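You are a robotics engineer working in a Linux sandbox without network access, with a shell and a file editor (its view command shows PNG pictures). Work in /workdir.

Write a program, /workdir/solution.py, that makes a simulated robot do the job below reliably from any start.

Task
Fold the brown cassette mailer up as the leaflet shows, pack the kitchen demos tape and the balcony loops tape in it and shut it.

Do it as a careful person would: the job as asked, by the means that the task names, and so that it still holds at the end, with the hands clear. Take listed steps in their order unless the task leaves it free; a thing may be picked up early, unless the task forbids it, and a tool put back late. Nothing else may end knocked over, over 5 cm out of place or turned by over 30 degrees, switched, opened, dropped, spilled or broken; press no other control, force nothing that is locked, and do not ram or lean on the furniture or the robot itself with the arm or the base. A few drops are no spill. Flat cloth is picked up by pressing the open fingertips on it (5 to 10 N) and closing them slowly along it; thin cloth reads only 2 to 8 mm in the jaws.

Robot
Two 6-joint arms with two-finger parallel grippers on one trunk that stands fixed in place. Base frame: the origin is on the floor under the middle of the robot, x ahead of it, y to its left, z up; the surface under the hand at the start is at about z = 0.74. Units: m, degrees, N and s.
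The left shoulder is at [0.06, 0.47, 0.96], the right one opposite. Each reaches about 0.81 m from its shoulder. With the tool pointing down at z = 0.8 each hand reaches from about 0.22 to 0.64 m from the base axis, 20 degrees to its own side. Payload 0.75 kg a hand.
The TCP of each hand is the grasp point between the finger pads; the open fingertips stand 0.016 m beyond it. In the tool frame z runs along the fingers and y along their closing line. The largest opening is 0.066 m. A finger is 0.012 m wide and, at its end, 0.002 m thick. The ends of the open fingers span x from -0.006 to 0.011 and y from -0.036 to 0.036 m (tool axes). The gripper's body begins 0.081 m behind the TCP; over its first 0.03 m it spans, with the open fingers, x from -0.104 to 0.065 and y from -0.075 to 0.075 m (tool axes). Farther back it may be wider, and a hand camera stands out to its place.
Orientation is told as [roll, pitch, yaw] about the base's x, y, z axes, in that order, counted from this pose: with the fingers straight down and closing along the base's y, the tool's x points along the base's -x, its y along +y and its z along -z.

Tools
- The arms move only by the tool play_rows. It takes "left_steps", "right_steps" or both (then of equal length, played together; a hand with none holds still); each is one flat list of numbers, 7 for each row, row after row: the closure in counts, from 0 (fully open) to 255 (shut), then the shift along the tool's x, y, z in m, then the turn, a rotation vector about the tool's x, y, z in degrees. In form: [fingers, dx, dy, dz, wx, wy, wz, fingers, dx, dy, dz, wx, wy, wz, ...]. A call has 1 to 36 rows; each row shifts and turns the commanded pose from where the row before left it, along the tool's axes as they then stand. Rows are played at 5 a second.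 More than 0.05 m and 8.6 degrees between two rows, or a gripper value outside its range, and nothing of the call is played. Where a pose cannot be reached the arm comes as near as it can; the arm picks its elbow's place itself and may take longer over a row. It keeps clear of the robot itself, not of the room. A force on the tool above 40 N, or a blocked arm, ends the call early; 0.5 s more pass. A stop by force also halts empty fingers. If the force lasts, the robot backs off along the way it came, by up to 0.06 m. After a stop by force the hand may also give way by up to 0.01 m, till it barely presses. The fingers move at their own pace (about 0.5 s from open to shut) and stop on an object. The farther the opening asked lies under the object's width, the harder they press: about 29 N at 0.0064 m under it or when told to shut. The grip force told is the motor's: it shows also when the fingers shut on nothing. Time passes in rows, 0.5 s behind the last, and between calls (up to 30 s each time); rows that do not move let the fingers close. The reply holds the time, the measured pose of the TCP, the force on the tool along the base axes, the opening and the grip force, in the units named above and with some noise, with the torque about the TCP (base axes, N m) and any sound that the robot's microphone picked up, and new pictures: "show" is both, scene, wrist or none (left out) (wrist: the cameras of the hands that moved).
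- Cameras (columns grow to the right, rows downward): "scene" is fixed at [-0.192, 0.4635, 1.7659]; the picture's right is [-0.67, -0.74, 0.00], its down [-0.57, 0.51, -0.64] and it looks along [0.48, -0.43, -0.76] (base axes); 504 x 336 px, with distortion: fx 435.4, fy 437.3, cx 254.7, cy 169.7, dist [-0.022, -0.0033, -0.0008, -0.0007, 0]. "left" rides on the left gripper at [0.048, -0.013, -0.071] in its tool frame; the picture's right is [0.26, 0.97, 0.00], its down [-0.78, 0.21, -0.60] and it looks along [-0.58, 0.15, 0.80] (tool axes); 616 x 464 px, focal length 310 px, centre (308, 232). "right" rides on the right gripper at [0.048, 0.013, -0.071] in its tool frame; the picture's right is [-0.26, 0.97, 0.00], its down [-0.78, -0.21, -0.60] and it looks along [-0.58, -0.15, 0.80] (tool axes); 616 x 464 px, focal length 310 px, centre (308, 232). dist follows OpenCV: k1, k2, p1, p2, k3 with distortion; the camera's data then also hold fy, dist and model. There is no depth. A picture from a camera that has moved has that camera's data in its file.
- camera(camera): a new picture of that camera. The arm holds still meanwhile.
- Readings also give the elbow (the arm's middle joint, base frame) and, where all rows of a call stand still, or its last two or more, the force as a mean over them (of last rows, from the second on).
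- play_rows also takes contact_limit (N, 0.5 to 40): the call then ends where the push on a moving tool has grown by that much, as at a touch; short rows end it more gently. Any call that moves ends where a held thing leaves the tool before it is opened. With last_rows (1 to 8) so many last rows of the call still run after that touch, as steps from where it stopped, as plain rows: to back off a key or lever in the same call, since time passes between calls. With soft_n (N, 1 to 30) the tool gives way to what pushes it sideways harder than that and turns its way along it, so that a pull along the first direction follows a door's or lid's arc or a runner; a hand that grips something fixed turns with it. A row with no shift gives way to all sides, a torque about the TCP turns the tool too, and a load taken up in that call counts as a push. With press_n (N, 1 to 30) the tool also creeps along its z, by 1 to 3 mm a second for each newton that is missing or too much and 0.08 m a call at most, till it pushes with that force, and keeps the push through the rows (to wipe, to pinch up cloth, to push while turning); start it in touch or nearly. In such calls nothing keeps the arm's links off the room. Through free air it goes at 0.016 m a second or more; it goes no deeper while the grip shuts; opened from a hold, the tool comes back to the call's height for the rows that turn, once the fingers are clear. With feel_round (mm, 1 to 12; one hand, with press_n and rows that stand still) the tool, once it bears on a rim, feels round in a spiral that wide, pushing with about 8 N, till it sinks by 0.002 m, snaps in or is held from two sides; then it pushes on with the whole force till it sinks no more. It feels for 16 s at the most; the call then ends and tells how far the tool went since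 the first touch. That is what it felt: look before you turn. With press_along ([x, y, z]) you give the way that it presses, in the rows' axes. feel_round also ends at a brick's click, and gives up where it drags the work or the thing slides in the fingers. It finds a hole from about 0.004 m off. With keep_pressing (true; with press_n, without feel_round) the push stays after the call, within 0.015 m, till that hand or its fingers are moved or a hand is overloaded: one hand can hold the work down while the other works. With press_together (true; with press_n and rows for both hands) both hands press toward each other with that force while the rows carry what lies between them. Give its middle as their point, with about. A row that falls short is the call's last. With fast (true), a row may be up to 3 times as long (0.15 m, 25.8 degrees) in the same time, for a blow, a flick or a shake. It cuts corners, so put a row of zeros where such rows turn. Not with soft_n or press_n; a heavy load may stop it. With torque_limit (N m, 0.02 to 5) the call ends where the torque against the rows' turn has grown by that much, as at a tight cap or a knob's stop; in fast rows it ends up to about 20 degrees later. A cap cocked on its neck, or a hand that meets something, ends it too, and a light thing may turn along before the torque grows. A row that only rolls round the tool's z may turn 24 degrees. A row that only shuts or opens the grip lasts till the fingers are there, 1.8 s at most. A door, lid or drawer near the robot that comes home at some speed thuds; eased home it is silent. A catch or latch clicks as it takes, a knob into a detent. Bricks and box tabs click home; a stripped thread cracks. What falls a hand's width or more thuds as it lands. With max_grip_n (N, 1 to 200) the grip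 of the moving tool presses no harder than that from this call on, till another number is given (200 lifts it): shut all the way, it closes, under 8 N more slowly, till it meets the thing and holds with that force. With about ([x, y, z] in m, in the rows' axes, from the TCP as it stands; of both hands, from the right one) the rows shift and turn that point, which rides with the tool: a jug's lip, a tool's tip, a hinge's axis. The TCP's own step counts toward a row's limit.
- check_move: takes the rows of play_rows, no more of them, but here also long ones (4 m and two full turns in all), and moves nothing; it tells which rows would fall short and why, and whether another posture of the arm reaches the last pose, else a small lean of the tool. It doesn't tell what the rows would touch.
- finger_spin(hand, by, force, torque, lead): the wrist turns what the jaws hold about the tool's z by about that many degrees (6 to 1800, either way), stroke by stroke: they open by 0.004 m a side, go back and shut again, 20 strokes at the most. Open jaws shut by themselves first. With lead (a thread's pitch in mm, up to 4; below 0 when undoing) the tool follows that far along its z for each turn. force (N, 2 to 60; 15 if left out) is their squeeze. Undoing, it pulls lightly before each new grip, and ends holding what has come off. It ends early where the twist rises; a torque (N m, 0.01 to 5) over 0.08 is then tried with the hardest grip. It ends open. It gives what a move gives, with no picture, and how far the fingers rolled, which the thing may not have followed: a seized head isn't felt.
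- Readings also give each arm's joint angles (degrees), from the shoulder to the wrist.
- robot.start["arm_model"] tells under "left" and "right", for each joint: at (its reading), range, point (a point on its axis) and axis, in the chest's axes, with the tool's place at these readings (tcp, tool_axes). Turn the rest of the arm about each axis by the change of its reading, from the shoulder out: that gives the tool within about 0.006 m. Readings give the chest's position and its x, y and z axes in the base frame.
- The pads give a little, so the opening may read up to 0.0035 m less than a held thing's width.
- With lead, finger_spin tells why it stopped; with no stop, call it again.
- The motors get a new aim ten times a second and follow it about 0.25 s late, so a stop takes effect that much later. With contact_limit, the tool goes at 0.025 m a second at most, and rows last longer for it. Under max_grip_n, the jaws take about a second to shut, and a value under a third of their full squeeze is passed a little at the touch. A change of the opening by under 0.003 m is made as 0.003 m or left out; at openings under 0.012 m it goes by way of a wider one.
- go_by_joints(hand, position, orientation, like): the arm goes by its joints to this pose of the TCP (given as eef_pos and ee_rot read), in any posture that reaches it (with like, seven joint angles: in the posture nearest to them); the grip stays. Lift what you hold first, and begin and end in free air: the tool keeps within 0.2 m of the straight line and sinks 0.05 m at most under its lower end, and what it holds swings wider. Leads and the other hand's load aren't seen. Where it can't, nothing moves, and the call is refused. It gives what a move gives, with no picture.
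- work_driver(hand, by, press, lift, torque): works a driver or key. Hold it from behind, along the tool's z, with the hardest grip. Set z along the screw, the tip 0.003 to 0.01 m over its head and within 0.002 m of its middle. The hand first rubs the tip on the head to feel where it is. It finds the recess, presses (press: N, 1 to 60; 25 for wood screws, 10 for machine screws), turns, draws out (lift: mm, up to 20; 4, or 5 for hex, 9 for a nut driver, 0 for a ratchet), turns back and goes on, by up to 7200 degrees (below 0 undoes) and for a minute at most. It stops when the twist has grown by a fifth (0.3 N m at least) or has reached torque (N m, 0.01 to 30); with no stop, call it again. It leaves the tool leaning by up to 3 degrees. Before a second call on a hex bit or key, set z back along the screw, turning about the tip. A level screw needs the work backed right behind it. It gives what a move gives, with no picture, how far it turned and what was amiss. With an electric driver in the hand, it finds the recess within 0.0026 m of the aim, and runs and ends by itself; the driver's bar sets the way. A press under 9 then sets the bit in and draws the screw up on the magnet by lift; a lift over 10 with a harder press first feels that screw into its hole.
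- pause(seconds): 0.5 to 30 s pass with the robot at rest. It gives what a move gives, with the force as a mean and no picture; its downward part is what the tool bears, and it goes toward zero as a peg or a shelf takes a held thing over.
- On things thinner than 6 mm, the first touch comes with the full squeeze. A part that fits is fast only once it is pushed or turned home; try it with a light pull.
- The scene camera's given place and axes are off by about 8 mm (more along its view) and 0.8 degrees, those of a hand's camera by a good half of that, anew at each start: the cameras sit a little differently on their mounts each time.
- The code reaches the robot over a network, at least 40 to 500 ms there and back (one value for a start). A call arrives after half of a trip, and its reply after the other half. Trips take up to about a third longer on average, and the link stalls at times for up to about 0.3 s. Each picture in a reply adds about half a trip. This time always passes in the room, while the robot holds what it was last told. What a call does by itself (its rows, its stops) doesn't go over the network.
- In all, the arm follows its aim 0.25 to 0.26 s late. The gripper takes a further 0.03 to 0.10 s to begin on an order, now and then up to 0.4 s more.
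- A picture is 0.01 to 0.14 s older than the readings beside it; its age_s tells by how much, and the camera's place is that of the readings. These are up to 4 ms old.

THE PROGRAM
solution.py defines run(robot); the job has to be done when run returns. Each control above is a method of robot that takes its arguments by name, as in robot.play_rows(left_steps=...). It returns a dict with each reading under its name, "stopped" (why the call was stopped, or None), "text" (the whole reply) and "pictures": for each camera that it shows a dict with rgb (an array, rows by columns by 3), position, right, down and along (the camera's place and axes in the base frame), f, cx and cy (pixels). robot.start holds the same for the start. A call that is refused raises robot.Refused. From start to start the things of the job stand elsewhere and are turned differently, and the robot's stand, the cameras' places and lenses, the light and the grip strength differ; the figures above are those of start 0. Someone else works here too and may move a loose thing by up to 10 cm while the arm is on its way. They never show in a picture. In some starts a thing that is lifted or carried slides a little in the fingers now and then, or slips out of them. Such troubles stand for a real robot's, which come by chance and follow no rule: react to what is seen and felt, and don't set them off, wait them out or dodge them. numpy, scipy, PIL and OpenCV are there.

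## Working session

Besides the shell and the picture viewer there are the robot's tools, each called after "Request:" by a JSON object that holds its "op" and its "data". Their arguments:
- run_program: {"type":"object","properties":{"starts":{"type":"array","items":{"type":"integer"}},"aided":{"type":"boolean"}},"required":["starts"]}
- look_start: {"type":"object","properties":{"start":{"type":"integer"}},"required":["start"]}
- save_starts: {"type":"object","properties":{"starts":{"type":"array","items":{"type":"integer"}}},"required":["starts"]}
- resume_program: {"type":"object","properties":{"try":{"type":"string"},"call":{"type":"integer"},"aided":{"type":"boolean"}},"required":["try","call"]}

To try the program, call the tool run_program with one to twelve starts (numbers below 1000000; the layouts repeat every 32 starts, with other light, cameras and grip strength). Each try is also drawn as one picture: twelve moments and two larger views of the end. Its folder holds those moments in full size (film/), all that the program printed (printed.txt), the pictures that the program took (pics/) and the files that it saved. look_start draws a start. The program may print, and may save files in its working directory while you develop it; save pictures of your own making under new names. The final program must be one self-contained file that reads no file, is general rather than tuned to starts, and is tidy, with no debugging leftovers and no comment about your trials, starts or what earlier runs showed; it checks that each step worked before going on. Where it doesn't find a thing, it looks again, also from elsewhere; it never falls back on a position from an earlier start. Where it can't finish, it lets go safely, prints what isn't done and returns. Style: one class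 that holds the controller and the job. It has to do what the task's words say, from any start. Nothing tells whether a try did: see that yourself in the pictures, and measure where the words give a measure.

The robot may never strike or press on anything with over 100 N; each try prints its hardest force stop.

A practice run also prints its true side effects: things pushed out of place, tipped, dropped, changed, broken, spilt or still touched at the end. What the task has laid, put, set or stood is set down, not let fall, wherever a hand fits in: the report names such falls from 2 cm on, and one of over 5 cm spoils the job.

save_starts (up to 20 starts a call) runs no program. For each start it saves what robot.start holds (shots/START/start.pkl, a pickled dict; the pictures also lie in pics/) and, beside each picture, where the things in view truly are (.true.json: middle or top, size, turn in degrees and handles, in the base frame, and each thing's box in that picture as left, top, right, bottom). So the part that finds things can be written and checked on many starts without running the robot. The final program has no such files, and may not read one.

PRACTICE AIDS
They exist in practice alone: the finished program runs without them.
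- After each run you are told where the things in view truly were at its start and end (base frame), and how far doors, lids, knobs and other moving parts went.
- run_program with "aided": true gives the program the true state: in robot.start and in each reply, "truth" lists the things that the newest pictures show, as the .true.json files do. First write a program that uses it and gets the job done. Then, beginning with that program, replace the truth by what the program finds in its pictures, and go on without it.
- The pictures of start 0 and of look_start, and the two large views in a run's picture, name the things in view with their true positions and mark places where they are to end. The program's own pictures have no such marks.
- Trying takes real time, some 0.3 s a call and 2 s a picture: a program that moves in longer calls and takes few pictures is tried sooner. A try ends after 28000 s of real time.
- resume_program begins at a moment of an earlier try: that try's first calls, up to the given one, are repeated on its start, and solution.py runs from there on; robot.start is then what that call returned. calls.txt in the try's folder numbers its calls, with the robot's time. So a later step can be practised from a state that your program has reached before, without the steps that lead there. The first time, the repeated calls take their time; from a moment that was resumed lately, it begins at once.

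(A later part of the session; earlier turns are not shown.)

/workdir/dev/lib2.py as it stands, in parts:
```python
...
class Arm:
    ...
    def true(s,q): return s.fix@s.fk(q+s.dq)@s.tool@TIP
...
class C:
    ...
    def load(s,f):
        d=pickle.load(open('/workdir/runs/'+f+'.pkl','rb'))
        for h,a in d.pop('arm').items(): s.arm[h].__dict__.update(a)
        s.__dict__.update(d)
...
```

```bash
cd /workdir; ls; ls dev runs; cat mk.sh; cat dev/lib2.py
```

```text
dev
geo.py
m.png
mk.sh
mont.py
pics
runs
shots
solution.py
start0
dev:
base0.py
cal.pkl
cal2.pkl
e1.py
e10.py
e11.py
e12.py
e13.py
e2.py
e3.py
e4.py
e5.py
e6.py
e7.py
e8.py
e9.py
fmask.npy
geo2.py
kin.py
layouts.pkl
lib0.py
lib1.py
lib2.py
mock.py
mount.pkl
t1.py
t10.py
t11.py
t12.py
t13.py
t14.py
t15.py
t16.py
t17.py
t18.py
t2.py
t3.py
t4.py
t5.py
t6.py
t7.py
t8.py
t9.py
util.py
views.pkl
vis1.py

runs:
003_start2
004_start2
005_start2
006_start2
007_start2
008_start2
009_start2
010_start13
010_start2
010_start5
010_start8
011_start2
012_start2
013_start2
014_start2
015_start2
016_start2
017_start2
018_start2
019_start2
020_start2
021_start2
022_start2
023_start2
024_start2
025_start2
026_start2
027_start2
028_start2
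#!/bin/bash
cat dev/lib2.py dev/vis1.py dev/geo2.py "$@" > solution.py
python3 dev/mock.py dev/lib2.py dev/vis1.py dev/geo2.py "$@"
import numpy as np, cv2, pickle, json
from scipy.spatial.transform import Rotation as Rot
np.set_printoptions(precision=2,suppress=True,linewidth=200)
R0=np.diag([-1.,1,-1])
def rpy(r,p,y): return Rot.from_euler('xyz',[r,p,y],degrees=True).as_matrix()@R0
def mk(p,R=np.eye(3)):
    T=np.eye(4);T[:3,:3]=R;T[:3,3]=p;return T
inv=np.linalg.inv
def rv(v): return cv2.Rodrigues(np.asarray(v,float))[0]
def vr(R): return Rot.from_matrix(R).as_rotvec()
def Rx(a): return rv([np.radians(a),0,0])
def Ry(a): return rv([0,np.radians(a),0])
def Rz(a): return rv([0,0,np.radians(a)])
LIM=np.radians([[-175,175],[-104,70],[2,178],[-175,175],[-105,126],[-175,175]])
class Arm:
    def __init__(s,h):
        s.h=h;s.sg=1 if h=='left' else -1
        y=.47*s.sg
        s.P=np.array([[.06,y,.912],[.06,y,.96],[.1196,y,1.26],[.1196,y,1.46],[.1196,y,1.56],[.1196,y,1.6647]])
        s.A=np.array([[0,0,-s.sg],[0,1,0],[0,1,0],[0,0,-s.sg],[0,1,0],[0,0,-s.sg]],float)
        s.T0=mk([.1196,y,1.7598]);s.bias=np.zeros(6);s.fric=np.zeros(6);s.dq=np.zeros(6);s.dir=np.zeros(6);s.tool=np.eye(4);s.fix=np.eye(4);s.push=np.zeros(6)
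    def true(s,q): return s.fix@s.fk(q+s.dq)@s.tool@TIP
    def solve(s,T,q):
        q=s.ik(inv(s.fix)@T@inv(s.tool@TIP),q+s.dq);return None if q is None else q-s.dq
    def chain(s,q):
        T=np.eye(4);out=[]
        for p,a,x in zip(s.P,s.A,q):
            R=rv(a*x);T=T@mk(p-R@p,R);out.append(T)
        return out
    def fk(s,q): return s.chain(q)[-1]@s.T0
    def jac(s,q):
        c=s.chain(q);t=(c[-1]@s.T0)[:3,3];J=np.zeros((6,6))
        for j in range(6):
            a=c[j][:3,:3]@s.A[j];p=c[j][:3,:3]@s.P[j]+c[j][:3,3];J[:3,j]=np.cross(a,t-p);J[3:,j]=a
        return J
    def ik(s,T,near):
        w=T[:3,3]-.1998*T[:3,2]-s.P[1];az=np.arctan2(w[1],w[0]);r=np.hypot(w[0],w[1]);d=np.linalg.norm(w)
        l1=np.hypot(.0596,.3);b=np.arctan2(.0596,.3);l2=.3
        c=(d*d-l1*l1-l2*l2)/(2*l1*l2)
        if abs(c)>1: return None
        e=np.arccos(c);q2=np.arctan2(r,w[2])-np.arctan2(l2*np.sin(e),l1+l2*c)-b;q3=e+b
        M=(rv([0,0,az])@rv([0,q2+q3,0])).T@T[:3,:3]
        best=None
        for sg in(1,-1):
            q5=np.arctan2(sg*np.hypot(M[0,2],M[1,2]),M[2,2]);q4=np.arctan2(sg*M[1,2],sg*M[0,2]);q6=np.arctan2(sg*M[2,1],-sg*M[2,0])
            q=np.array([-s.sg*az,q2,q3,-s.sg*q4,q5,-s.sg*q6])
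            q[[3,5]]=near[[3,5]]+(q[[3,5]]-near[[3,5]]+np.pi)%(2*np.pi)-np.pi
            if best is None or abs(q-near).sum()<abs(best-near).sum(): best=q
        return best
    def grav(s,q):
        c=s.chain(q);pts=[c[1]@np.r_[s.P[2],1],c[3]@np.r_[s.P[4],1],c[5]@np.r_[s.T0[:3,3]-[0,0,.1],1]]
        out=[]
        for j in range(6):
            ax=c[j][:3,:3]@s.A[j];p=(c[j]@np.r_[s.P[j],1])[:3]
            out.append(sum(m*np.cross(x[:3]-p,[0,0,-9.8])@ax for m,x,k in zip((.7,.7,.9),pts,(1,2,5)) if j<=k))
        return np.array(out)
    def offset(s,q,d):
        g=s.grav(q)
        t=s.jac(q).T@s.push;k=np.ones(6);k[1:3]=.3+.7*np.clip(abs(1-t[1:3]/g[1:3]),0,1)
        return np.radians(-SAG*g+k*d*(FR+FRG*abs(g))+GIVE*t)+s.bias+d*s.fric
    def margin(s,q): return -99 if q is None else np.degrees(np.minimum(q-LIM[:,0],LIM[:,1]-q).min())
def lerp(A,B,t): return mk(A[:3,3]+t*(B[:3,3]-A[:3,3]),A[:3,:3]@rv(t*vr(A[:3,:3].T@B[:3,:3])))

SAG=np.array([0,.16,.07,.5,.1,0]);FR=np.array([.14,.6,.4,.08,.22,.2]);FRG=np.array([0,.04,0,0,0,0])
GIVE=np.array([.43,.2,.2,.6,.3,1.]);TIP=mk([.0036,0,.016])
def cnt(w): return float(np.clip(255*(1-w/.066),0,255))
KEYS={'clock','stopped','text','pictures','truth','chest position','chest axes'}|{h+'_'+k for h in('left','right') for k in('eef_pos','ee_rot','wrist_force','moment','width','grasp_force','joint angles','elbow')}
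class C:
    def __init__(s,robot):
        s.r=robot; s.o=robot.start; s.arm={h:Arm(h) for h in('left','right')}
        s.cmd={h:s.meas(h) for h in s.arm}; s.g={'left':0,'right':0}; s.log=[];s.n=0;s.ang={};s.ang0={};s.B=np.eye(4)
        for h,a in s.arm.items(): a.qd=s.q(h)
    def meas(s,h): return mk(s.o[h+'_eef_pos'],rpy(*s.o[h+'_ee_rot']))
    def q(s,h): return s.arm[h].ik(s.meas(h),np.radians(np.delete(s.o[h+'_joint angles'],2)))
    def tip(s,h): return inv(s.B)@s.arm[h].true(s.q(h))
    def goal(s,h): return inv(s.B)@s.arm[h].true(s.arm[h].qd)
    def sync(s,h,T=None):
        if T is None: T=s.meas(h)
        e=Rot.from_matrix(T[:3,:3]@R0).as_euler('xyz',degrees=True)
        s.n+=1;s.o=s.r.go_by_joints(hand=h,position=[float(x) for x in T[:3,3]],orientation=[float(x) for x in e],like=s.o[h+'_joint angles']);s.cmd[h]=T
        s.arm[h].qd=s.q(h);s.rec()
    def jump(s,h,T,flip=False):
        a=s.arm[h];c=[]
        for q4 in(-2,0,2):
            for q5 in(-1,1):
                q=a.solve(s.B@T,np.array([0,.5,2,q4,q5,0]))
                if q is None: raise RuntimeError('far')
                q[[3,5]]=(q[[3,5]]+np.pi)%(2*np.pi)-np.pi
                if (q[4]<0)==flip: c.append(q)
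        s.joints(h,c[0])
    def joints(s,h,q):
        a=s.arm[h];a.dir=np.sign(q-a.qd);a.qd=q;T=a.fk(q+a.offset(q,a.dir))
        e=Rot.from_matrix(T[:3,:3]@R0).as_euler('xyz',degrees=True)
        s.n+=1;s.o=s.r.go_by_joints(hand=h,position=[float(x) for x in T[:3,3]],orientation=[float(x) for x in e],like=[float(x) for x in np.insert(np.degrees(q),2,0)]);s.cmd[h]=T;s.rec()
    def rec(s,tag=''):
        s.log.append(dict(tag=tag,n=s.n,B=s.B,ang=dict(s.ang),cams={h:a.true(s.q(h))@inv(TIP)@inv(a.CT) for h,a in s.arm.items() if hasattr(a,'CT')},tips={h:a.true(s.q(h)) for h,a in s.arm.items()},o=s.o,cmd=dict(s.cmd),qd={h:a.qd for h,a in s.arm.items()}))
    def play(s,paths,show='none',**kw):
        """paths: hand -> list of (tip pose in the box frame, grip)"""
        rows={}
        for h,path in paths.items():
            a=s.arm[h];out=[];T=s.cmd[h]
            for N,g in path:
                q=a.solve(s.B@N,a.qd)
                if a.margin(q)<0: raise RuntimeError(f'{h} cannot reach {N[:3,3]} {q}')
                a.dir=np.clip(a.dir+(q-a.qd)/np.radians(.08),-1,1);a.qd=q
                N=a.fk(q+a.offset(q,a.dir));D=inv(T)@N;out.append([g,*D[:3,3],*np.degrees(vr(D[:3,:3]))]);T=N
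            rows[h+'_steps']=out;s.cmd[h]=T;s.g[h]=g
        n=len(out)
        for i in range(0,n,36):
            s.n+=1;s.o=s.r.play_rows(show=show if i+36>=n else 'none',**{k:[float(x) for r in v[i:i+36] for x in r] for k,v in rows.items()},**kw)
            for k in s.o:
                if k not in KEYS and 'joints allow' not in k and 'mean force' not in k and 'so far' not in k: print('NOTE',s.n,k,s.o[k])
            if any('out of reach' in k for k in s.o): raise RuntimeError('clipped')
            if s.o['stopped']:
                for h,a in s.arm.items():
                    if h in paths: s.cmd[h]=s.meas(h);a.qd=s.q(h)
                break
        s.rec()
    def line(s,A,Bs,v=.025,w=6,n=None):
        out=[]
        for B in Bs:
            D=inv(A)@B;k=n or max(1,int(np.ceil(np.linalg.norm(D[:3,3])/v)),int(np.ceil(np.degrees(np.linalg.norm(vr(D[:3,:3])))/w)))
            out+=[lerp(A,B,(i+1)/k) for i in range(k)];A=B
        return out
    def go(s,show='none',v=0.025,w=6,hold=0,g={},kw={},ang={},**t):
        s.ang0=dict(s.ang);s.ang={**s.ang,**ang}
        P={h:s.line(s.goal(h),T if isinstance(T,list) else [T],v,w) for h,T in t.items()};n=max(map(len,P.values()))+hold
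        s.play({h:[(p[min(i,len(p)-1)],g.get(h,s.g[h])) for i in range(n)] for h,p in P.items()},show,**kw)
    def press(s,h,F,side=0):
        a=s.arm[h];T=a.true(a.qd);F=np.array([0,0,-F]) if np.isscalar(F) else s.B[:3,:3]@F
        a.push=np.r_[F,np.cross(T[:3,:3]@[.0036,side*.034,.016],F)]
    def settle(s,*hs,tol=.001,n=4):
        for it in range(n):
            todo={}
            for h in hs:
                a=s.arm[h];G=s.goal(h);e=a.qd-s.q(h)
                if np.linalg.norm((G-s.tip(h))[:3,3])>tol:
                    same=np.sign(e)*a.dir>.9
                    a.bias+=np.where(same,.8,.4)*e
                    a.dir=np.where(abs(e)>np.radians(.1),np.sign(e),a.dir)
                    todo[h]=[(G,s.g[h])]*2
            if not todo: break
            s.play(todo)
    def show(s,h,tag=''):
        T=s.tip(h);G=s.goal(h)
        print(tag,h[0],'tip',(T[:3,3]*1000).round(1),'e',((T-G)[:3,3]*1000).round(1),np.degrees(vr(T[:3,:3]@G[:3,:3].T)).round(1),'F',s.o[h+'_wrist_force'],'w',s.o[h+'_width'],s.o[h+'_grasp_force'])
    def truth(s,tag=''):
        out=[]
        for t in s.o.get('truth',[]):
            if t['name']=='brown cassette mailer': out.insert(0,f"{t['centre']} {t['yaw']+90} {t['tilt']}")
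            elif 'now' in t and abs(t['now'])>1: out.append(f"{''.join(w[0] for w in t['name'].split()[3:])}={t['now']:.0f}")
        print(s.n,tag,'T',' '.join(out))
    def mark(s,name):
        print('MARK',name,s.n);pickle.dump({k:v for k,v in s.__dict__.items() if k not in('r','o','log','arm')}|dict(arm={h:a.__dict__ for h,a in s.arm.items()}),open(name+'.pkl','wb'))
    def load(s,f):
        d=pickle.load(open('/workdir/runs/'+f+'.pkl','rb'))
        for h,a in d.pop('arm').items(): s.arm[h].__dict__.update(a)
        s.__dict__.update(d)
    def preset(s,st):
        cal=pickle.load(open('/workdir/dev/cal2.pkl','rb'))[st];s.B=cal['B']
        for h,a in s.arm.items(): a.__dict__.update(cal[h])
    def pic(s,cam='scene',tag=''):
        s.n+=1;o=s.r.camera(camera=cam);s.o={**s.o,**o};s.rec(tag);s.truth(tag)
    def save(s): pickle.dump(s.log,open('log.pkl','wb'))
def P(x,y,z,yaw=0,tx=0,ty=0):
    """tip pose; mm; the hand leans toward +x by tx and toward +y by ty degrees"""
    return mk(np.array([x,y,z])/1000,rv(np.radians([-ty,tx,0]))@Rz(yaw)@R0)
def fing(T,w,side):
    """pose of the hand whose finger's inner tip edge (side +-1) is at T"""
    return T@mk([0,-side*(w/2+.001),0])
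def low(T,w,z):
    """shift T up or down so that the lowest fingertip corner is at z mm"""
    m=T[2,3]-abs(T[2,0])*.00485-abs(T[2,1])*(w/2+.001)
    return mk([0,0,z/1000-m])@T
def up(T,d): return mk([0,0,d/1000])@T
def sind(a): return np.sin(np.radians(a))
def cosd(a): return np.cos(np.radians(a))
MOCK=False
def G(panel,ang,x,y,psi,flip=1,dz=0):
    z=np.array([cosd(psi),sind(psi),0]);yy=np.array([0,0,flip*1.])
    return frames(ang)[panel]@mk(np.array([x,y,1.5+dz])/1000,np.c_[np.cross(yy,z),yy,z])
NAMES={'front wall':'front','back wall':'back','lid':'lid','tuck flap':'flap',**{f'{s} {n}':k+s[0].upper() for s in('left','right') for n,k in(('front ear','fear'),('back ear','bear'),('outer wall','outer'),('wall top','top'),('inner wall','inner'),('lid wing','wing'))}}
def see(c,cam='scene',tag=''):
    if MOCK: return
    c.pic(cam,tag)
    for t in c.o.get('truth',[]):
        n=t['name'][22:]
        if t['name']=='brown cassette mailer': c.B=mk([*t['centre'][:2],.74],Rz(t['yaw']+90))
        elif n in NAMES: c.ang[NAMES[n]]=t['now']
def pinch(c,h,edge,out,yaw,S,N,top=40,steps=(0,2,4,7,10,14,18,22,26,30,34,37,40,43),ang={},tilt=-1.7):
    """edge: point on the free edge (mm); out: unit direction from the hinge to it"""
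    out=np.array([*out,0.]);A=np.array([*edge,0.])-out*64.5;ax=np.cross(out,[0,0,1]);side=-np.sign(P(0,0,0,yaw)[:3,1]@out)
    def L(a,z,w=.066): return fing(mk((A+[0,0,z])/1000,rv(np.radians(a)*ax)@Rz(yaw)@R0),w,side)
    def zs():
        if MOCK: return
        w=c.o[h+'_width'];T=c.tip(h);print('A',(T@[0,side*(w/2+.001),0,1])[:3]*1000,'B',(T@[0,-side*(w/2+.001),0,1])[:3]*1000,c.o[h+'_wrist_force'],w,c.o[h+'_grasp_force'])
    c.go(**{h:L(tilt,60)},g={h:0});c.go(**{h:L(tilt,6)},hold=1);c.settle(h)
    c.go(**{h:L(tilt,2.5)},v=.002)
    c.press(h,N,side);c.go(**{h:c.goal(h)},hold=1)
    c.go(**{h:c.goal(h)},g={h:255},hold=2,kw=dict(max_grip_n=S));zs()
    c.go(**{h:[L(a,2.5,.063) for a in steps if a<=top]},ang=ang);zs();ok=MOCK or c.o[h+'_width']>.05
    c.press(h,0);w=.06 if MOCK else c.o[h+'_width']
    c.go(**{h:[L(top,6,.063),L(top,9,.063)]},ang={k:.6*(v-14) for k,v in ang.items()})
    c.go(**{h:L(top,9,.066)},g={h:0},hold=1,kw=dict(max_grip_n=200))
    c.go(**{h:c.goal(h)@mk([0,0,-.06])})
    return ok
def drag(c,h,x,y,yaw,B1,N=14):
    B0=c.B;D=lambda z:P(x,y,z,yaw)
    c.go(**{h:D(50)},g={h:0});c.go(**{h:D(6)},hold=1);c.settle(h);c.go(**{h:D(2.5)},v=.002);c.press(h,N);c.go(**{h:D(2.5)},hold=1)
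    c.go(**{h:inv(B0)@B1@D(2.5)},v=.006,w=2,hold=1);c.show(h);c.press(h,0);c.B=B1;c.go(**{h:[D(8),D(60)]})
```

```bash
cd /workdir; cat dev/geo2.py; cat dev/vis1.py; cat dev/mock.py; cat dev/e13.py; cat dev/e12.py
```

```text
def _panels():
    out={'base':(None,0,0,[(-52.5,-83.3),(52.5,-83.3),(52.5,83.3),(-52.5,83.3)]),
     'front':('base',(-52.5,0),(0,1),[(-52.5,80),(-110,80),(-110,10.5),(-104,8.5),(-100,0),(-104,-8.5),(-110,-10.5),(-110,-80),(-52.5,-80)]),
     'back':('base',(52.5,0),(0,-1),[(52.5,-80),(110.5,-80),(110.5,80),(52.5,80)]),
     'lid':('back',(110.5,0),(0,-1),[(110.5,-72),(212,-72),(212,72),(110.5,72)])}
    half=[(212,67.5),(244,67),(254,64),(260.5,56.7),(263.3,47)]
    out['flap']=('lid',(212,0),(0,-1),[(x,-y) for x,y in half]+half[::-1])
    ear=[(55.5,80),(108.5,80),(106.5,103),(92.5,126.8),(58.5,126.8),(55.5,122)]
    for n,s in(('L',1),('R',-1)):
        def add(name,parent,y,poly): out[name+n]=(parent,(0,s*y),(s,0),[(a,s*b) for a,b in poly])
        add('fear','front',80,[(-a,b) for a,b in ear]);add('bear','back',80,ear)
        add('outer','base',83.3,[(-54,83.3),(54,83.3),(54,141.2),(-54,141.2)])
        add('top','outer'+n,141.2,[(-49.5,141.2),(49.5,141.2),(49.5,148.1),(-49.5,148.1)])
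        add('inner','top'+n,148.1,[(-49.5,148.1),(49.5,148.1),(47,203),(-47,203)])
        add('wing','lid',72,[(112.5,72),(204,72),(188.3,120),(157,120),(139.3,109.8),(125.3,97.5),(115.5,84)])
    return out
PANELS=_panels()
def frames(ang):
    F={'base':np.eye(4)}
    for n,(par,pt,ax,poly) in PANELS.items():
        if par:
            p=np.array([*pt,1.5])/1000;R=rv(np.radians(ang.get(n,0))*np.array([*ax,0.]));F[n]=F[par]@mk(p-R@p,R)
    return F
from scipy.ndimage import map_coordinates, gaussian_filter
from scipy.optimize import least_squares
HALF=np.array([(-100,0),(-100.5,4),(-104,8.5),(-110,10.5),(-110,80),(-108.5,80),(-106.5,103),(-92.5,126.8),(-58.5,126.8),(-55.5,122),(-54,126),(-54,141),(-49.5,141),(-49.5,148),(-47,203),(-37,203),(-36,205),(-32,205),(-28,205),(-24,205),(-19,205),(-17,203),(17,203),(19,205),(24,205),(28,205),(32,205),(36,205),(37,203),(47,203),(49.5,148),(49.5,141),(54,141),(54,126),(55.5,122),(58.5,126.8),(92.5,126.8),(106.5,103),(108.5,80),(110,76),
(112.5,72),(113.5,77),(115.5,84),(125.3,97.5),(139.3,109.8),(157,120),(188.3,120),(204,73),(212,72),(212,67.5),(244,67),(254,64),(260.5,56.7),(263.3,47),(263.4,0)])/1000
OUT=np.vstack([HALF,HALF[::-1]*[1,-1]])
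def camT(p):
    U,_,V=np.linalg.svd(np.c_[p['right'],p['down'],p['along']]);return mk(p['position'],U@V)
def proj(p,T,X):
    c=X@T[:3,:3].T+T[:3,3];z=np.maximum(c[...,2],1e-3)
    return np.stack([p['f']*c[...,0]/z+p['cx'],p.get('fy',p['f'])*c[...,1]/z+p['cy']],-1)
def dT(x): return mk(x[3:],rv(x[:3]))
def logT(T): return np.r_[vr(T[:3,:3]),T[:3,3]]
def chroma(rgb):
    im=gaussian_filter(rgb.astype(np.float32),(.7,.7,0));return (im[...,0]-im[...,2])/(im.sum(-1)+10),im.max(-1)
def find_blank(p,C,z=.743):
    res=.004;xs=np.arange(-.1,.8,res);ys=np.arange(-.45,.65,res)
    X=np.stack([*np.meshgrid(xs,ys,indexing='ij'),np.full((len(xs),len(ys)),z)],-1)
    uv=proj(p,inv(C),X).astype(np.float32)-.5
    r,b=chroma(p['rgb']);m=(2*np.clip((r-.09)/.08,0,1)-1)*(b>60)
    M=cv2.remap(m.astype(np.float32),uv[...,0],uv[...,1],cv2.INTER_LINEAR)
    best=(-1e9,);n=75
    for yaw in range(-60,61,3):
        t=np.zeros((2*n+1,2*n+1),np.uint8)
        cv2.fillPoly(t,[np.round(((OUT@Rz(yaw)[:2,:2].T)/res+n)[:,::-1]*8).astype(np.int32)],1,shift=3)
        ring=cv2.dilate(t,np.ones((11,11)))-t;rim=t-cv2.erode(t,np.ones((11,11)))
        S=cv2.matchTemplate(M,(.3*t+.7*rim-1.*ring).astype(np.float32),cv2.TM_CCORR);i,j=np.unravel_index(S.argmax(),S.shape)
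        best=max(best,(S[i,j]/(.3*t.sum()+.7*rim.sum()+ring.sum()),xs[i+n],ys[j+n],yaw))
    return best[0],mk([best[1],best[2],.74],Rz(best[3]))
def samples(half,step=.004):
    P=[];N=[]
    for sg in(1,-1):
        h=half*[1,sg]
        for a,b in zip(h[:-1],h[1:]):
            L=np.linalg.norm(b-a)
            if L<.006: continue
            n=np.array([-(b-a)[1],(b-a)[0]])/L*sg;k=max(1,int(L/step))
            for t in (np.arange(k)+.5)/k: P.append([*(a+t*(b-a)),.003]);N.append([*n,0])
    return np.array(P),np.array(N)
BP,BN=samples(HALF)
def fit_flat(p,T,rngs=(25,14,8,4,3),P=BP,N=BN):
    im=p['rgb'].astype(float);f=gaussian_filter(im[...,0]-im[...,2],.8);br=im.max(-1);T0=T
    for r in rngs:
        c=P@T[:3,:3].T+T[:3,3]
        uv=proj(p,T,P);n=proj(p,T,P+N*1e-4)-uv;t=proj(p,T,P+np.cross([0,0,1],N)*1e-4)-uv
        nn=np.c_[-t[:,1],t[:,0]];nn/=np.linalg.norm(nn,axis=1)[:,None]+1e-12;nn*=np.sign((nn*n).sum(1))[:,None]
        s=np.arange(-r-3,r+3.1,.5);q=uv[:,None]+s[None,:,None]*nn[:,None]-.5
        ok=(c[:,2]>.03)&(q[...,0].min(1)>1)&(q[...,0].max(1)<614)&(q[...,1].min(1)>1)&(q[...,1].max(1)<462)
        v=map_coordinates(f,[q[...,1],q[...,0]],order=1);b=map_coordinates(br,[q[...,1],q[...,0]],order=1)
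        g=v[:,:-4]-v[:,4:];ss=s[2:-2];k=g[:,4:-4].argmax(1)+4;i=np.arange(len(k))
        ok&=(g[i,k]>12)&(b[i,np.minimum(k+12,len(s)-1)]>60)
        den=g[i,k-1]-2*g[i,k]+g[i,k+1];off=ss[k]+.25*np.clip((g[i,k-1]-g[i,k+1])/np.minimum(den,-1e-6),-2,2)
        tg=uv+nn*off[:,None]
        fn=lambda x:np.r_[((proj(p,dT(x)@T,P[ok])-tg[ok])*nn[ok]).sum(1),logT(dT(x)@T@inv(T0))/[.1,.1,.1,.03,.03,.03]]
        res=least_squares(fn,np.zeros(6),loss='cauchy',f_scale=max(.7,r/5),x_scale=[1,1,1,.2,.2,.2]);T=dT(res.x)@T
    return T,res.jac.T@res.jac,(abs(res.fun[:-6])<1).sum(),np.median(abs(res.fun))
"""offline check: python3 dev/mock.py <experiment files> ; reach and clearance of each move"""
import sys
for f in sys.argv[1:]: exec(open(f).read())
def cloud(poly):
    p=np.array(poly,np.float32);g=np.stack(np.meshgrid(np.arange(p[:,0].min(),p[:,0].max()+1,4),np.arange(p[:,1].min(),p[:,1].max()+1,4)),-1).reshape(-1,2)
    g=[q for q in g if cv2.pointPolygonTest(p,(float(q[0]),float(q[1])),False)>=0]
    for a,b in zip(p,np.roll(p,1,0)): g+=[a+(b-a)*t for t in np.linspace(0,1,int(np.linalg.norm(b-a)/2)+2)]
    return np.c_[g,np.full(len(g),1.5),np.full(len(g),1000)]/1000
CL={n:cloud(v[3]) for n,v in PANELS.items()}
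def boxes(h):
    cy=-13 if h=='left' else 13
    return dict(rail=(-34,12,-77,77,88,113),cam=(10,59,cy-9,cy+9,82,105),motor=(-46,12,-20,20,113,150),d405=(-114,-45,-23,23,106,152),wrist=(-36,30,-30,30,150,240))
def boxpts(b,step=10):
    g=np.stack(np.meshgrid(*[np.linspace(b[2*i],b[2*i+1],int((b[2*i+1]-b[2*i])/step)+2) for i in range(3)]),-1).reshape(-1,3)
    return g[np.any([np.isclose(g[:,i],b[2*i+k]) for i in range(3) for k in(0,1)],0)]
def sdbox(p,b):
    d=np.maximum(np.array(b[::2])-p,p-np.array(b[1::2]));return np.linalg.norm(np.maximum(d,0),axis=1)+np.minimum(d.max(1),0)
def fingerpts(w):
    return np.array([(x,sg*(w/2+y),s) for s in np.arange(0,89,4.) for x in np.linspace(-4.8-min(.364*s,24),4.8+min(.2*s,13),4) for y in(0,min(2+.43*s,25)) for sg in(1,-1)])
def sdf(h,T,w,X):
    p=(X@inv(T).T)[:,:3]*[1000,1000,-1000];out={k:sdbox(p,b) for k,b in boxes(h).items()}
    s=p[:,2];y=abs(p[:,1])-w/2
    d=np.max([-s,s-88,(-p[:,0]-4.8-.364*s)/1.064,(p[:,0]-4.8-.2*s)/1.02,-p[:,0]-29,p[:,0]-18,-y,(y-2-.43*s)/1.09,y-25],0)
    out['finger']=d
    return out
def handpts(h,T,w,q,a):
    p=np.vstack([boxpts(b) for b in boxes(h).values()]+[fingerpts(w)])*[.001,.001,-.001]
    X=np.c_[p,np.ones(len(p))]@T.T
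    return X
def forearm(a,q):
    c=a.chain(q);e=(c[1]@np.r_[a.P[2],1])[:3];wr=(c[3]@np.r_[a.P[4],1])[:3];return np.array([e+(wr-e)*t for t in np.linspace(0,1,16)])
class Mock:
    Refused=RuntimeError
    def __init__(s): s.start=pickle.load(open('shots/2/start.pkl','rb'))
STAND=[None];FM=[-3.5]
def mplay(s,paths,show='none',**kw):
    n=len(next(iter(paths.values())));a0=dict(s.ang0);a1=s.ang;rep={}
    def note(k,v,i):
        if v<rep.get(k,(1e9,))[0]: rep[k]=(v,i)
    for i in range(n):
        for h,path in paths.items():
            a=s.arm[h];q=a.solve(s.B@path[i][0],a.qd)
            if q is None: print('  UNREACHABLE',h,i,n,(s.B@path[i][0])[:3,3]);continue
            note(h[0]+' joint%d'%np.minimum(q-LIM[:,0],LIM[:,1]-q).argmin(),a.margin(q)-5,i);note(h[0]+' stretch',np.degrees(q[2])-30,i);note(h[0]+' jump',25-np.degrees(abs(q-a.qd)).max(),i);a.qd=q;s.g[h]=path[i][1]
        F=frames({k:a0.get(k,0)+(a1.get(k,0)-a0.get(k,0))*(i+1)/n for k in PANELS})
        st={h:(a.true(a.qd),66*(1-s.g[h]/255)) for h,a in s.arm.items()}
        pts={h:handpts(h,*st[h],a.qd,a) for h,a in s.arm.items()};fa={h:forearm(a,a.qd) for h,a in s.arm.items()}
        for h,a in s.arm.items():
            o='right' if h=='left' else 'left';T,w=st[h]
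            obj={k:CL[k]@(s.B@F[k]).T for k in CL};obj['other']=pts[o]
            y0=s.B[1,3]-.216;sp=np.vstack([boxpts((300,500,-130,0,0,27)),boxpts((315,485,-113,-16,0,80))])/1000+[0,y0 if STAND[0] is None else STAND[0],.74];obj['stand']=np.c_[sp,np.ones(len(sp))]
            for k,X in obj.items():
                for part,d in sdf(h,T,w,X).items(): note(f'{h[0]} {part}-{k}',d.min()-(15 if k=='other' else FM[0] if part=='finger' and k!='stand' else 8),i)
                note(f'{h[0]} arm-{k}',1000*np.linalg.norm(fa[h][:,None]-X[None,::7,:3],axis=2).min()-40,i)
            X=pts[h];note(h[0]+' plate',1000*np.maximum(X[:,0]-.172,X[:,2]-.833).min()-13,i);note(h[0]+' table',1000*(X[:-len(fingerpts(w)),2].min()-.74)-8,i);note(h[0]+' tips-table',1000*(X[-len(fingerpts(w)):,2].min()-.74)+.5,i)
    bad={k:v for k,v in rep.items() if v[0]<0};s.n+=1
    if bad: print(' line',[f.f_lineno for f in [sys._getframe(k) for k in range(2,len(__import__('inspect').stack(0))-1)]],n,'rows:',', '.join(f'{k} {v:.0f}@{i}' for k,(v,i) in bad.items()))
    s.ang0=dict(s.ang)
def msync(s,h,T=None):
    a=s.arm[h]
    if T is not None: a.qd=a.ik(T,a.qd)
def mjoints(s,h,q):
    a=s.arm[h];q0=a.qd;s.ang0=dict(s.ang);print('  jump',h,np.degrees(q0).round(),np.degrees(q).round())
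    sv=a.solve;it=iter([q0+(q-q0)*t for t in np.linspace(0,1,21)[1:]]);a.solve=lambda T,qq:next(it)
    mplay(s,{h:[(np.eye(4),s.g[h])]*20});del a.solve
C.joints=mjoints;C.play=mplay;C.sync=msync;q0=C.q;C.q=lambda s,h:s.arm[h].qd if hasattr(s.arm[h],"qd") else q0(s,h);C.show=C.truth=C.pic=C.mark=C.save=C.settle=lambda *a,**k:None;MOCK=True
run(Mock())
def run(robot):
    c=C(robot);c.load('014_start2/a');c.B=mk([.3238,.168,.74]);h='left'
    try:
        pinch(c,h,(76,126.8),(0,1),0,8,17,top=40,ang=dict(bearL=55));see(c);see(c,h)
        rest=c.ang['bearL'];c.mark('a')
        E=lambda th,e,dz=0:G('bearL',dict(back=th,bearL=e),76,106,239,-1,dz)
        T=E(0,52);T[:3,3]=E(0,rest,2)[:3,3];A=T@mk([0,0,-.035])
        c.go(left=up(c.goal(h),120));c.jump(h,up(A,130),True);c.go(left=A,g={h:cnt(.028)},hold=1);c.settle(h);c.show(h);c.pic(h)
        c.go(left=T,v=.008,hold=1);c.show(h)
        c.go(left=[lerp(T,E(0,52),t) for t in(.01,.2,.5,1)],g={h:255},hold=1,ang=dict(bearL=52));c.show(h);c.pic()
        for tt in((5,20,45),(60,70,90),(110,125,138)):
            es=np.interp(tt,[0,20,45,70,90,110,138],[52,46,35,15,0,-14,-26])
            c.go(left=[E(t,e) for t,e in zip(tt,es)],w=4,ang=dict(back=tt[-1],bearL=es[-1]));c.show(h);c.pic()
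        c.go(left=[E(115,-16),E(90,-8)],w=5,ang=dict(back=90,bearL=-8));c.pic()
        B1=mk([.44,.2,.74]);T=inv(c.B)@B1@E(90,-8)
        c.go(left=[up(E(90,-8),4),up(T,4),T],v=.012,hold=1);c.B=B1
        c.go(left=c.goal(h),g={h:cnt(.02)},hold=2);c.go(left=c.goal(h)@mk([0,0,-.06]));see(c);c.go(left=up(c.goal(h),150));see(c,h)
        c.mark('b')
    finally: c.save()
def run(robot):
    c=C(robot);c.load('025_start2/a');h='left'
    try:
        def F(a,at=None,back=0,psi=0):
            T=G('front',dict(front=a),-88,45,psi)
            if at is not None: T[:3,3]=G('front',dict(front=at),-88,45,0)[:3,3]
            return T@mk([0,0,-back/1000])
        rest=22;drag(c,h,10,20,-90,mk([.40,.27,.74]));see(c);drag(c,h,10,20,-90,mk([.44,.27,.74]));see(c);see(c,h);c.mark('b')
        for top in(90,115,135):
            a=max(rest,44);at=rest+1*(a>rest)
            c.go(left=[up(F(a,at,25),50),F(a,at,25)],g={h:cnt(.030)});c.go(left=F(a,at),v=.012,hold=1);c.show(h)
            c.go(left=[F(a,(a+at)/2),F(a)],g={h:255},hold=2,ang=dict(front=a));c.show(h)
            c.go(left=[F(x) for x in np.linspace(a,top,12)],w=4,hold=1,ang=dict(front=top));c.show(h);c.pic()
            if top==115: c.r.pause(seconds=20) if not MOCK else 0
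            c.go(left=F(top-15),w=3,ang=dict(front=top-15));c.go(left=F(top-15),g={h:0},hold=2);c.go(left=F(top-15,None,60),hold=1);see(c)
            if MOCK: c.ang['front']=top*.6
            rest=c.ang['front']
        c.mark('a')
    finally: c.save()
```

View /workdir/start0/pics/000_scene.png

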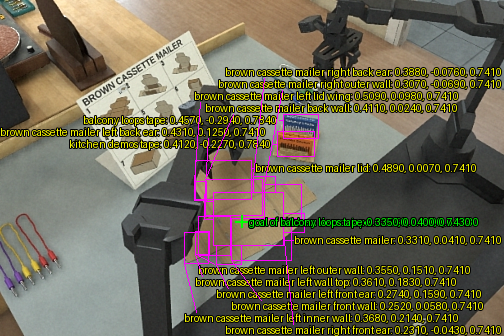

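```bash
cd /workdir; ls shots/0 shots/0/pics; python3 -c "
import json,glob
for f in sorted(glob.glob('shots/0/pics/*scene*.true.json')):
    d=json.load(open(f))
    for t in (d if isinstance(d,list) else d.get('things',d)): print(t)
" | cut -c1-420; tail -20 runs/028_start2/printed.txt; ls runs/028_start2 runs/028_start2/pics
```

```text
shots/0:
pics
start.pkl

shots/0/pics:
000_left.json
000_left.png
000_left.true.json
000_right.json
000_right.png
000_right.true.json
000_scene.json
000_scene.png
000_scene.true.json
{'name': 'brown cassette mailer', 'centre': [0.331, 0.041, 0.741], 'size': [0.166, 0.105, 0.003], 'yaw': -102.0, 'tilt': 0, 'foot_top_z': [0.74, 0.743], 'box': [213, 192, 283, 245]}
{'name': 'kitchen demos tape', 'centre': [0.412, -0.227, 0.784], 'size': [0.017, 0.109, 0.07], 'yaw': -56.0, 'tilt': 0, 'foot_top_z': [0.749, 0.819], 'box': [277, 131, 314, 156]}
{'name': 'brown cassette mailer inside', 'top': [0.335, 0.04, 0.743], 'size': [0.122, 0.078], 'yaw': -102.0}
{'name': 'balcony loops tape', 'centre': [0.457, -0.294, 0.784], 'size': [0.017, 0.109, 0.07], 'yaw': -56.0, 'tilt': 0, 'foot_top_z': [0.749, 0.819], 'box': [283, 114, 318, 138]}
{'name': 'brown cassette mailer left outer wall', 'centre': [0.355, 0.151, 0.741], 'moves': 'turns', 'axis': [0.98, -0.21, 0.0], 'pivot': [0.348, 0.123, 0.741], 'now': -0.0, 'shut_open': [90.0, 0.0], 'box': [198, 216, 230, 255]}
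{'name': 'brown cassette mailer left wall top', 'centre': [0.361, 0.183, 0.741], 'moves': 'turns', 'axis': [0.98, -0.21, 0.0], 'pivot': [0.361, 0.179, 0.741], 'now': 0.0, 'shut_open': [90.0, 0.0], 'box': [195, 231, 209, 254]}
{'name': 'brown cassette mailer left front ear', 'centre': [0.274, 0.159, 0.741], 'handles': [[0.282, 0.175, 0.741]], 'moves': 'turns', 'axis': [0.98, -0.21, 0.0], 'pivot': [0.267, 0.137, 0.741], 'now': -0.0, 'shut_open': [90.0, 0.0], 'box': [216, 245, 241, 264]}
{'name': 'brown cassette mailer left back ear', 'centre': [0.431, 0.125, 0.741], 'handles': [[0.431, 0.143, 0.741]], 'moves': 'turns', 'axis': [0.98, -0.21, 0.0], 'pivot': [0.428, 0.102, 0.741], 'now': 0.0, 'shut_open': [90.0, 0.0], 'box': [204, 201, 213, 219]}
{'name': 'brown cassette mailer front wall', 'centre': [0.252, 0.058, 0.741], 'moves': 'turns', 'axis': [0.21, 0.98, 0.0], 'pivot': [0.28, 0.052, 0.741], 'now': 0.0, 'shut_open': [90.0, 0.0], 'box': [231, 218, 291, 260]}
{'name': 'brown cassette mailer back wall', 'centre': [0.411, 0.024, 0.741], 'moves': 'turns', 'axis': [-0.21, -0.98, 0.0], 'pivot': [0.382, 0.03, 0.741], 'now': -0.0, 'shut_open': [90.0, 0.0], 'box': [205, 179, 262, 215]}
{'name': 'brown cassette mailer left inner wall', 'centre': [0.368, 0.214, 0.741], 'handles': [[0.373, 0.234, 0.741]], 'moves': 'turns', 'axis': [0.98, -0.21, 0.0], 'pivot': [0.362, 0.186, 0.741], 'now': 0.0, 'shut_open': [90.0, 0.0], 'box': [184, 232, 208, 263]}
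{'name': 'brown cassette mailer left lid wing', 'centre': [0.509, 0.098, 0.741], 'handles': [[0.523, 0.115, 0.741]], 'moves': 'turns', 'axis': [0.98, -0.21, 0.0], 'pivot': [0.502, 0.078, 0.741], 'now': 0.0, 'shut_open': [90.0, 0.0], 'box': [194, 181, 206, 200]}
{'name': 'brown cassette mailer lid', 'centre': [0.489, 0.007, 0.741], 'moves': 'turns', 'axis': [-0.21, -0.98, 0.0], 'pivot': [0.439, 0.018, 0.741], 'now': -0.0, 'shut_open': [90.0, 0.0], 'box': [195, 160, 251, 199]}
{'name': 'brown cassette mailer right outer wall', 'centre': [0.307, -0.069, 0.741], 'moves': 'turns', 'axis': [-0.98, 0.21, 0.0], 'pivot': [0.313, -0.04, 0.741], 'now': -0.0, 'shut_open': [90.0, 0.0], 'box': [264, 184, 301, 218]}
{'name': 'brown cassette mailer right front ear', 'centre': [0.231, -0.043, 0.741], 'handles': [[0.231, -0.061, 0.741]], 'moves': 'turns', 'axis': [-0.98, 0.21, 0.0], 'pivot': [0.234, -0.02, 0.741], 'now': -0.0, 'shut_open': [90.0, 0.0], 'box': [283, 213, 304, 232]}
{'name': 'brown cassette mailer right back ear', 'centre': [0.388, -0.076, 0.741], 'handles': [[0.38, -0.093, 0.741]], 'moves': 'turns', 'axis': [-0.98, 0.21, 0.0], 'pivot': [0.395, -0.054, 0.741], 'now': 0.0, 'shut_open': [90.0, 0.0], 'box': [253, 176, 275, 192]}
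A [74.81 63.45  1.99] B [ 75.06 129.61  -0.25] [-0.6, -0.7, 16.2] 0.0642 9.2
A [70.44 74.13  3.52] B [ 70.89 104.52  29.07] [-2.9, 4.6, 5.2] 0.0377 0.0
30  T [0.322, 0.173, 0.741] 1.0 0 lbe=10
31  T [0.322, 0.173, 0.741] 1.0 0 lbe=10
MARK a 31
 l tip [ 93.6 123.9  31.2] e [-0.4  0.2 -0.5] [-0.2  0.3  0.1] F [2.0, -0.8, 1.3] w 0.0281 0.1
38  T [0.322, 0.173, 0.741] 1.0 0 lbe=10
 l tip [ 79.1 107.5  12.2] e [3.1 2.2 4.2] [-0.3 -0.   0.3] F [6.0, 6.5, 12.6] w 0.0273 0.0
 l tip [74.5 96.1 19.4] e [-1.5  0.1 -2.6] [ 0.1  0.3 -0.1] F [4.1, -0.3, -3.6] w 0.0 24.1
41  T [0.315, 0.147, 0.742] 2.0 0 lbe=7
 l tip [ 56.9 101.6  26.6] e [-1.7  0.3 -2.1] [ 0.2  0.3 -0.4] F [4.8, -0.4, -3.9] w 0.0 23.2
43  T [0.315, 0.147, 0.742] 2.0 0 lbe=7
 l tip [ 51.8 106.8  23.2] e [-0.7  0.8 -1.8] [-0.2  0.3  0.3] F [-3.1, -0.5, 2.1] w 0.0 23.0
45  T [0.315, 0.147, 0.742] 2.0 0 lbe=7
 l tip [ 42.  104.1  24.3] e [-0.7  0.7 -1.4] [ 0.   0.2 -0. ] F [2.9, -0.6, -4.9] w 0.0 23.7
47  T [0.315, 0.147, 0.742] 2.0 0 lbe=7
49  T [0.315, 0.147, 0.742] 2.0 0 lbe=7
53  T [0.315, 0.147, 0.742] 2.0 0 lbe=7
55  T [0.315, 0.147, 0.742] 2.0 0 lbe=7
MARK b 55
runs/028_start2:
a.pkl
b.pkl
calls.txt
film
film.png
log.pkl
pics
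printed.txt
solution.py

runs/028_start2/pics:
027_scene.json
027_scene.png
040_scene.json
040_scene.png
041_left.json
041_left.png
050_left.json
050_left.png
053_scene.json
053_scene.png
055_scene.json
055_scene.png
057_scene.json
057_scene.png
059_scene.json
059_scene.png
061_scene.json
061_scene.png
066_scene.json
066_scene.png
068_left.json
068_left.png
```

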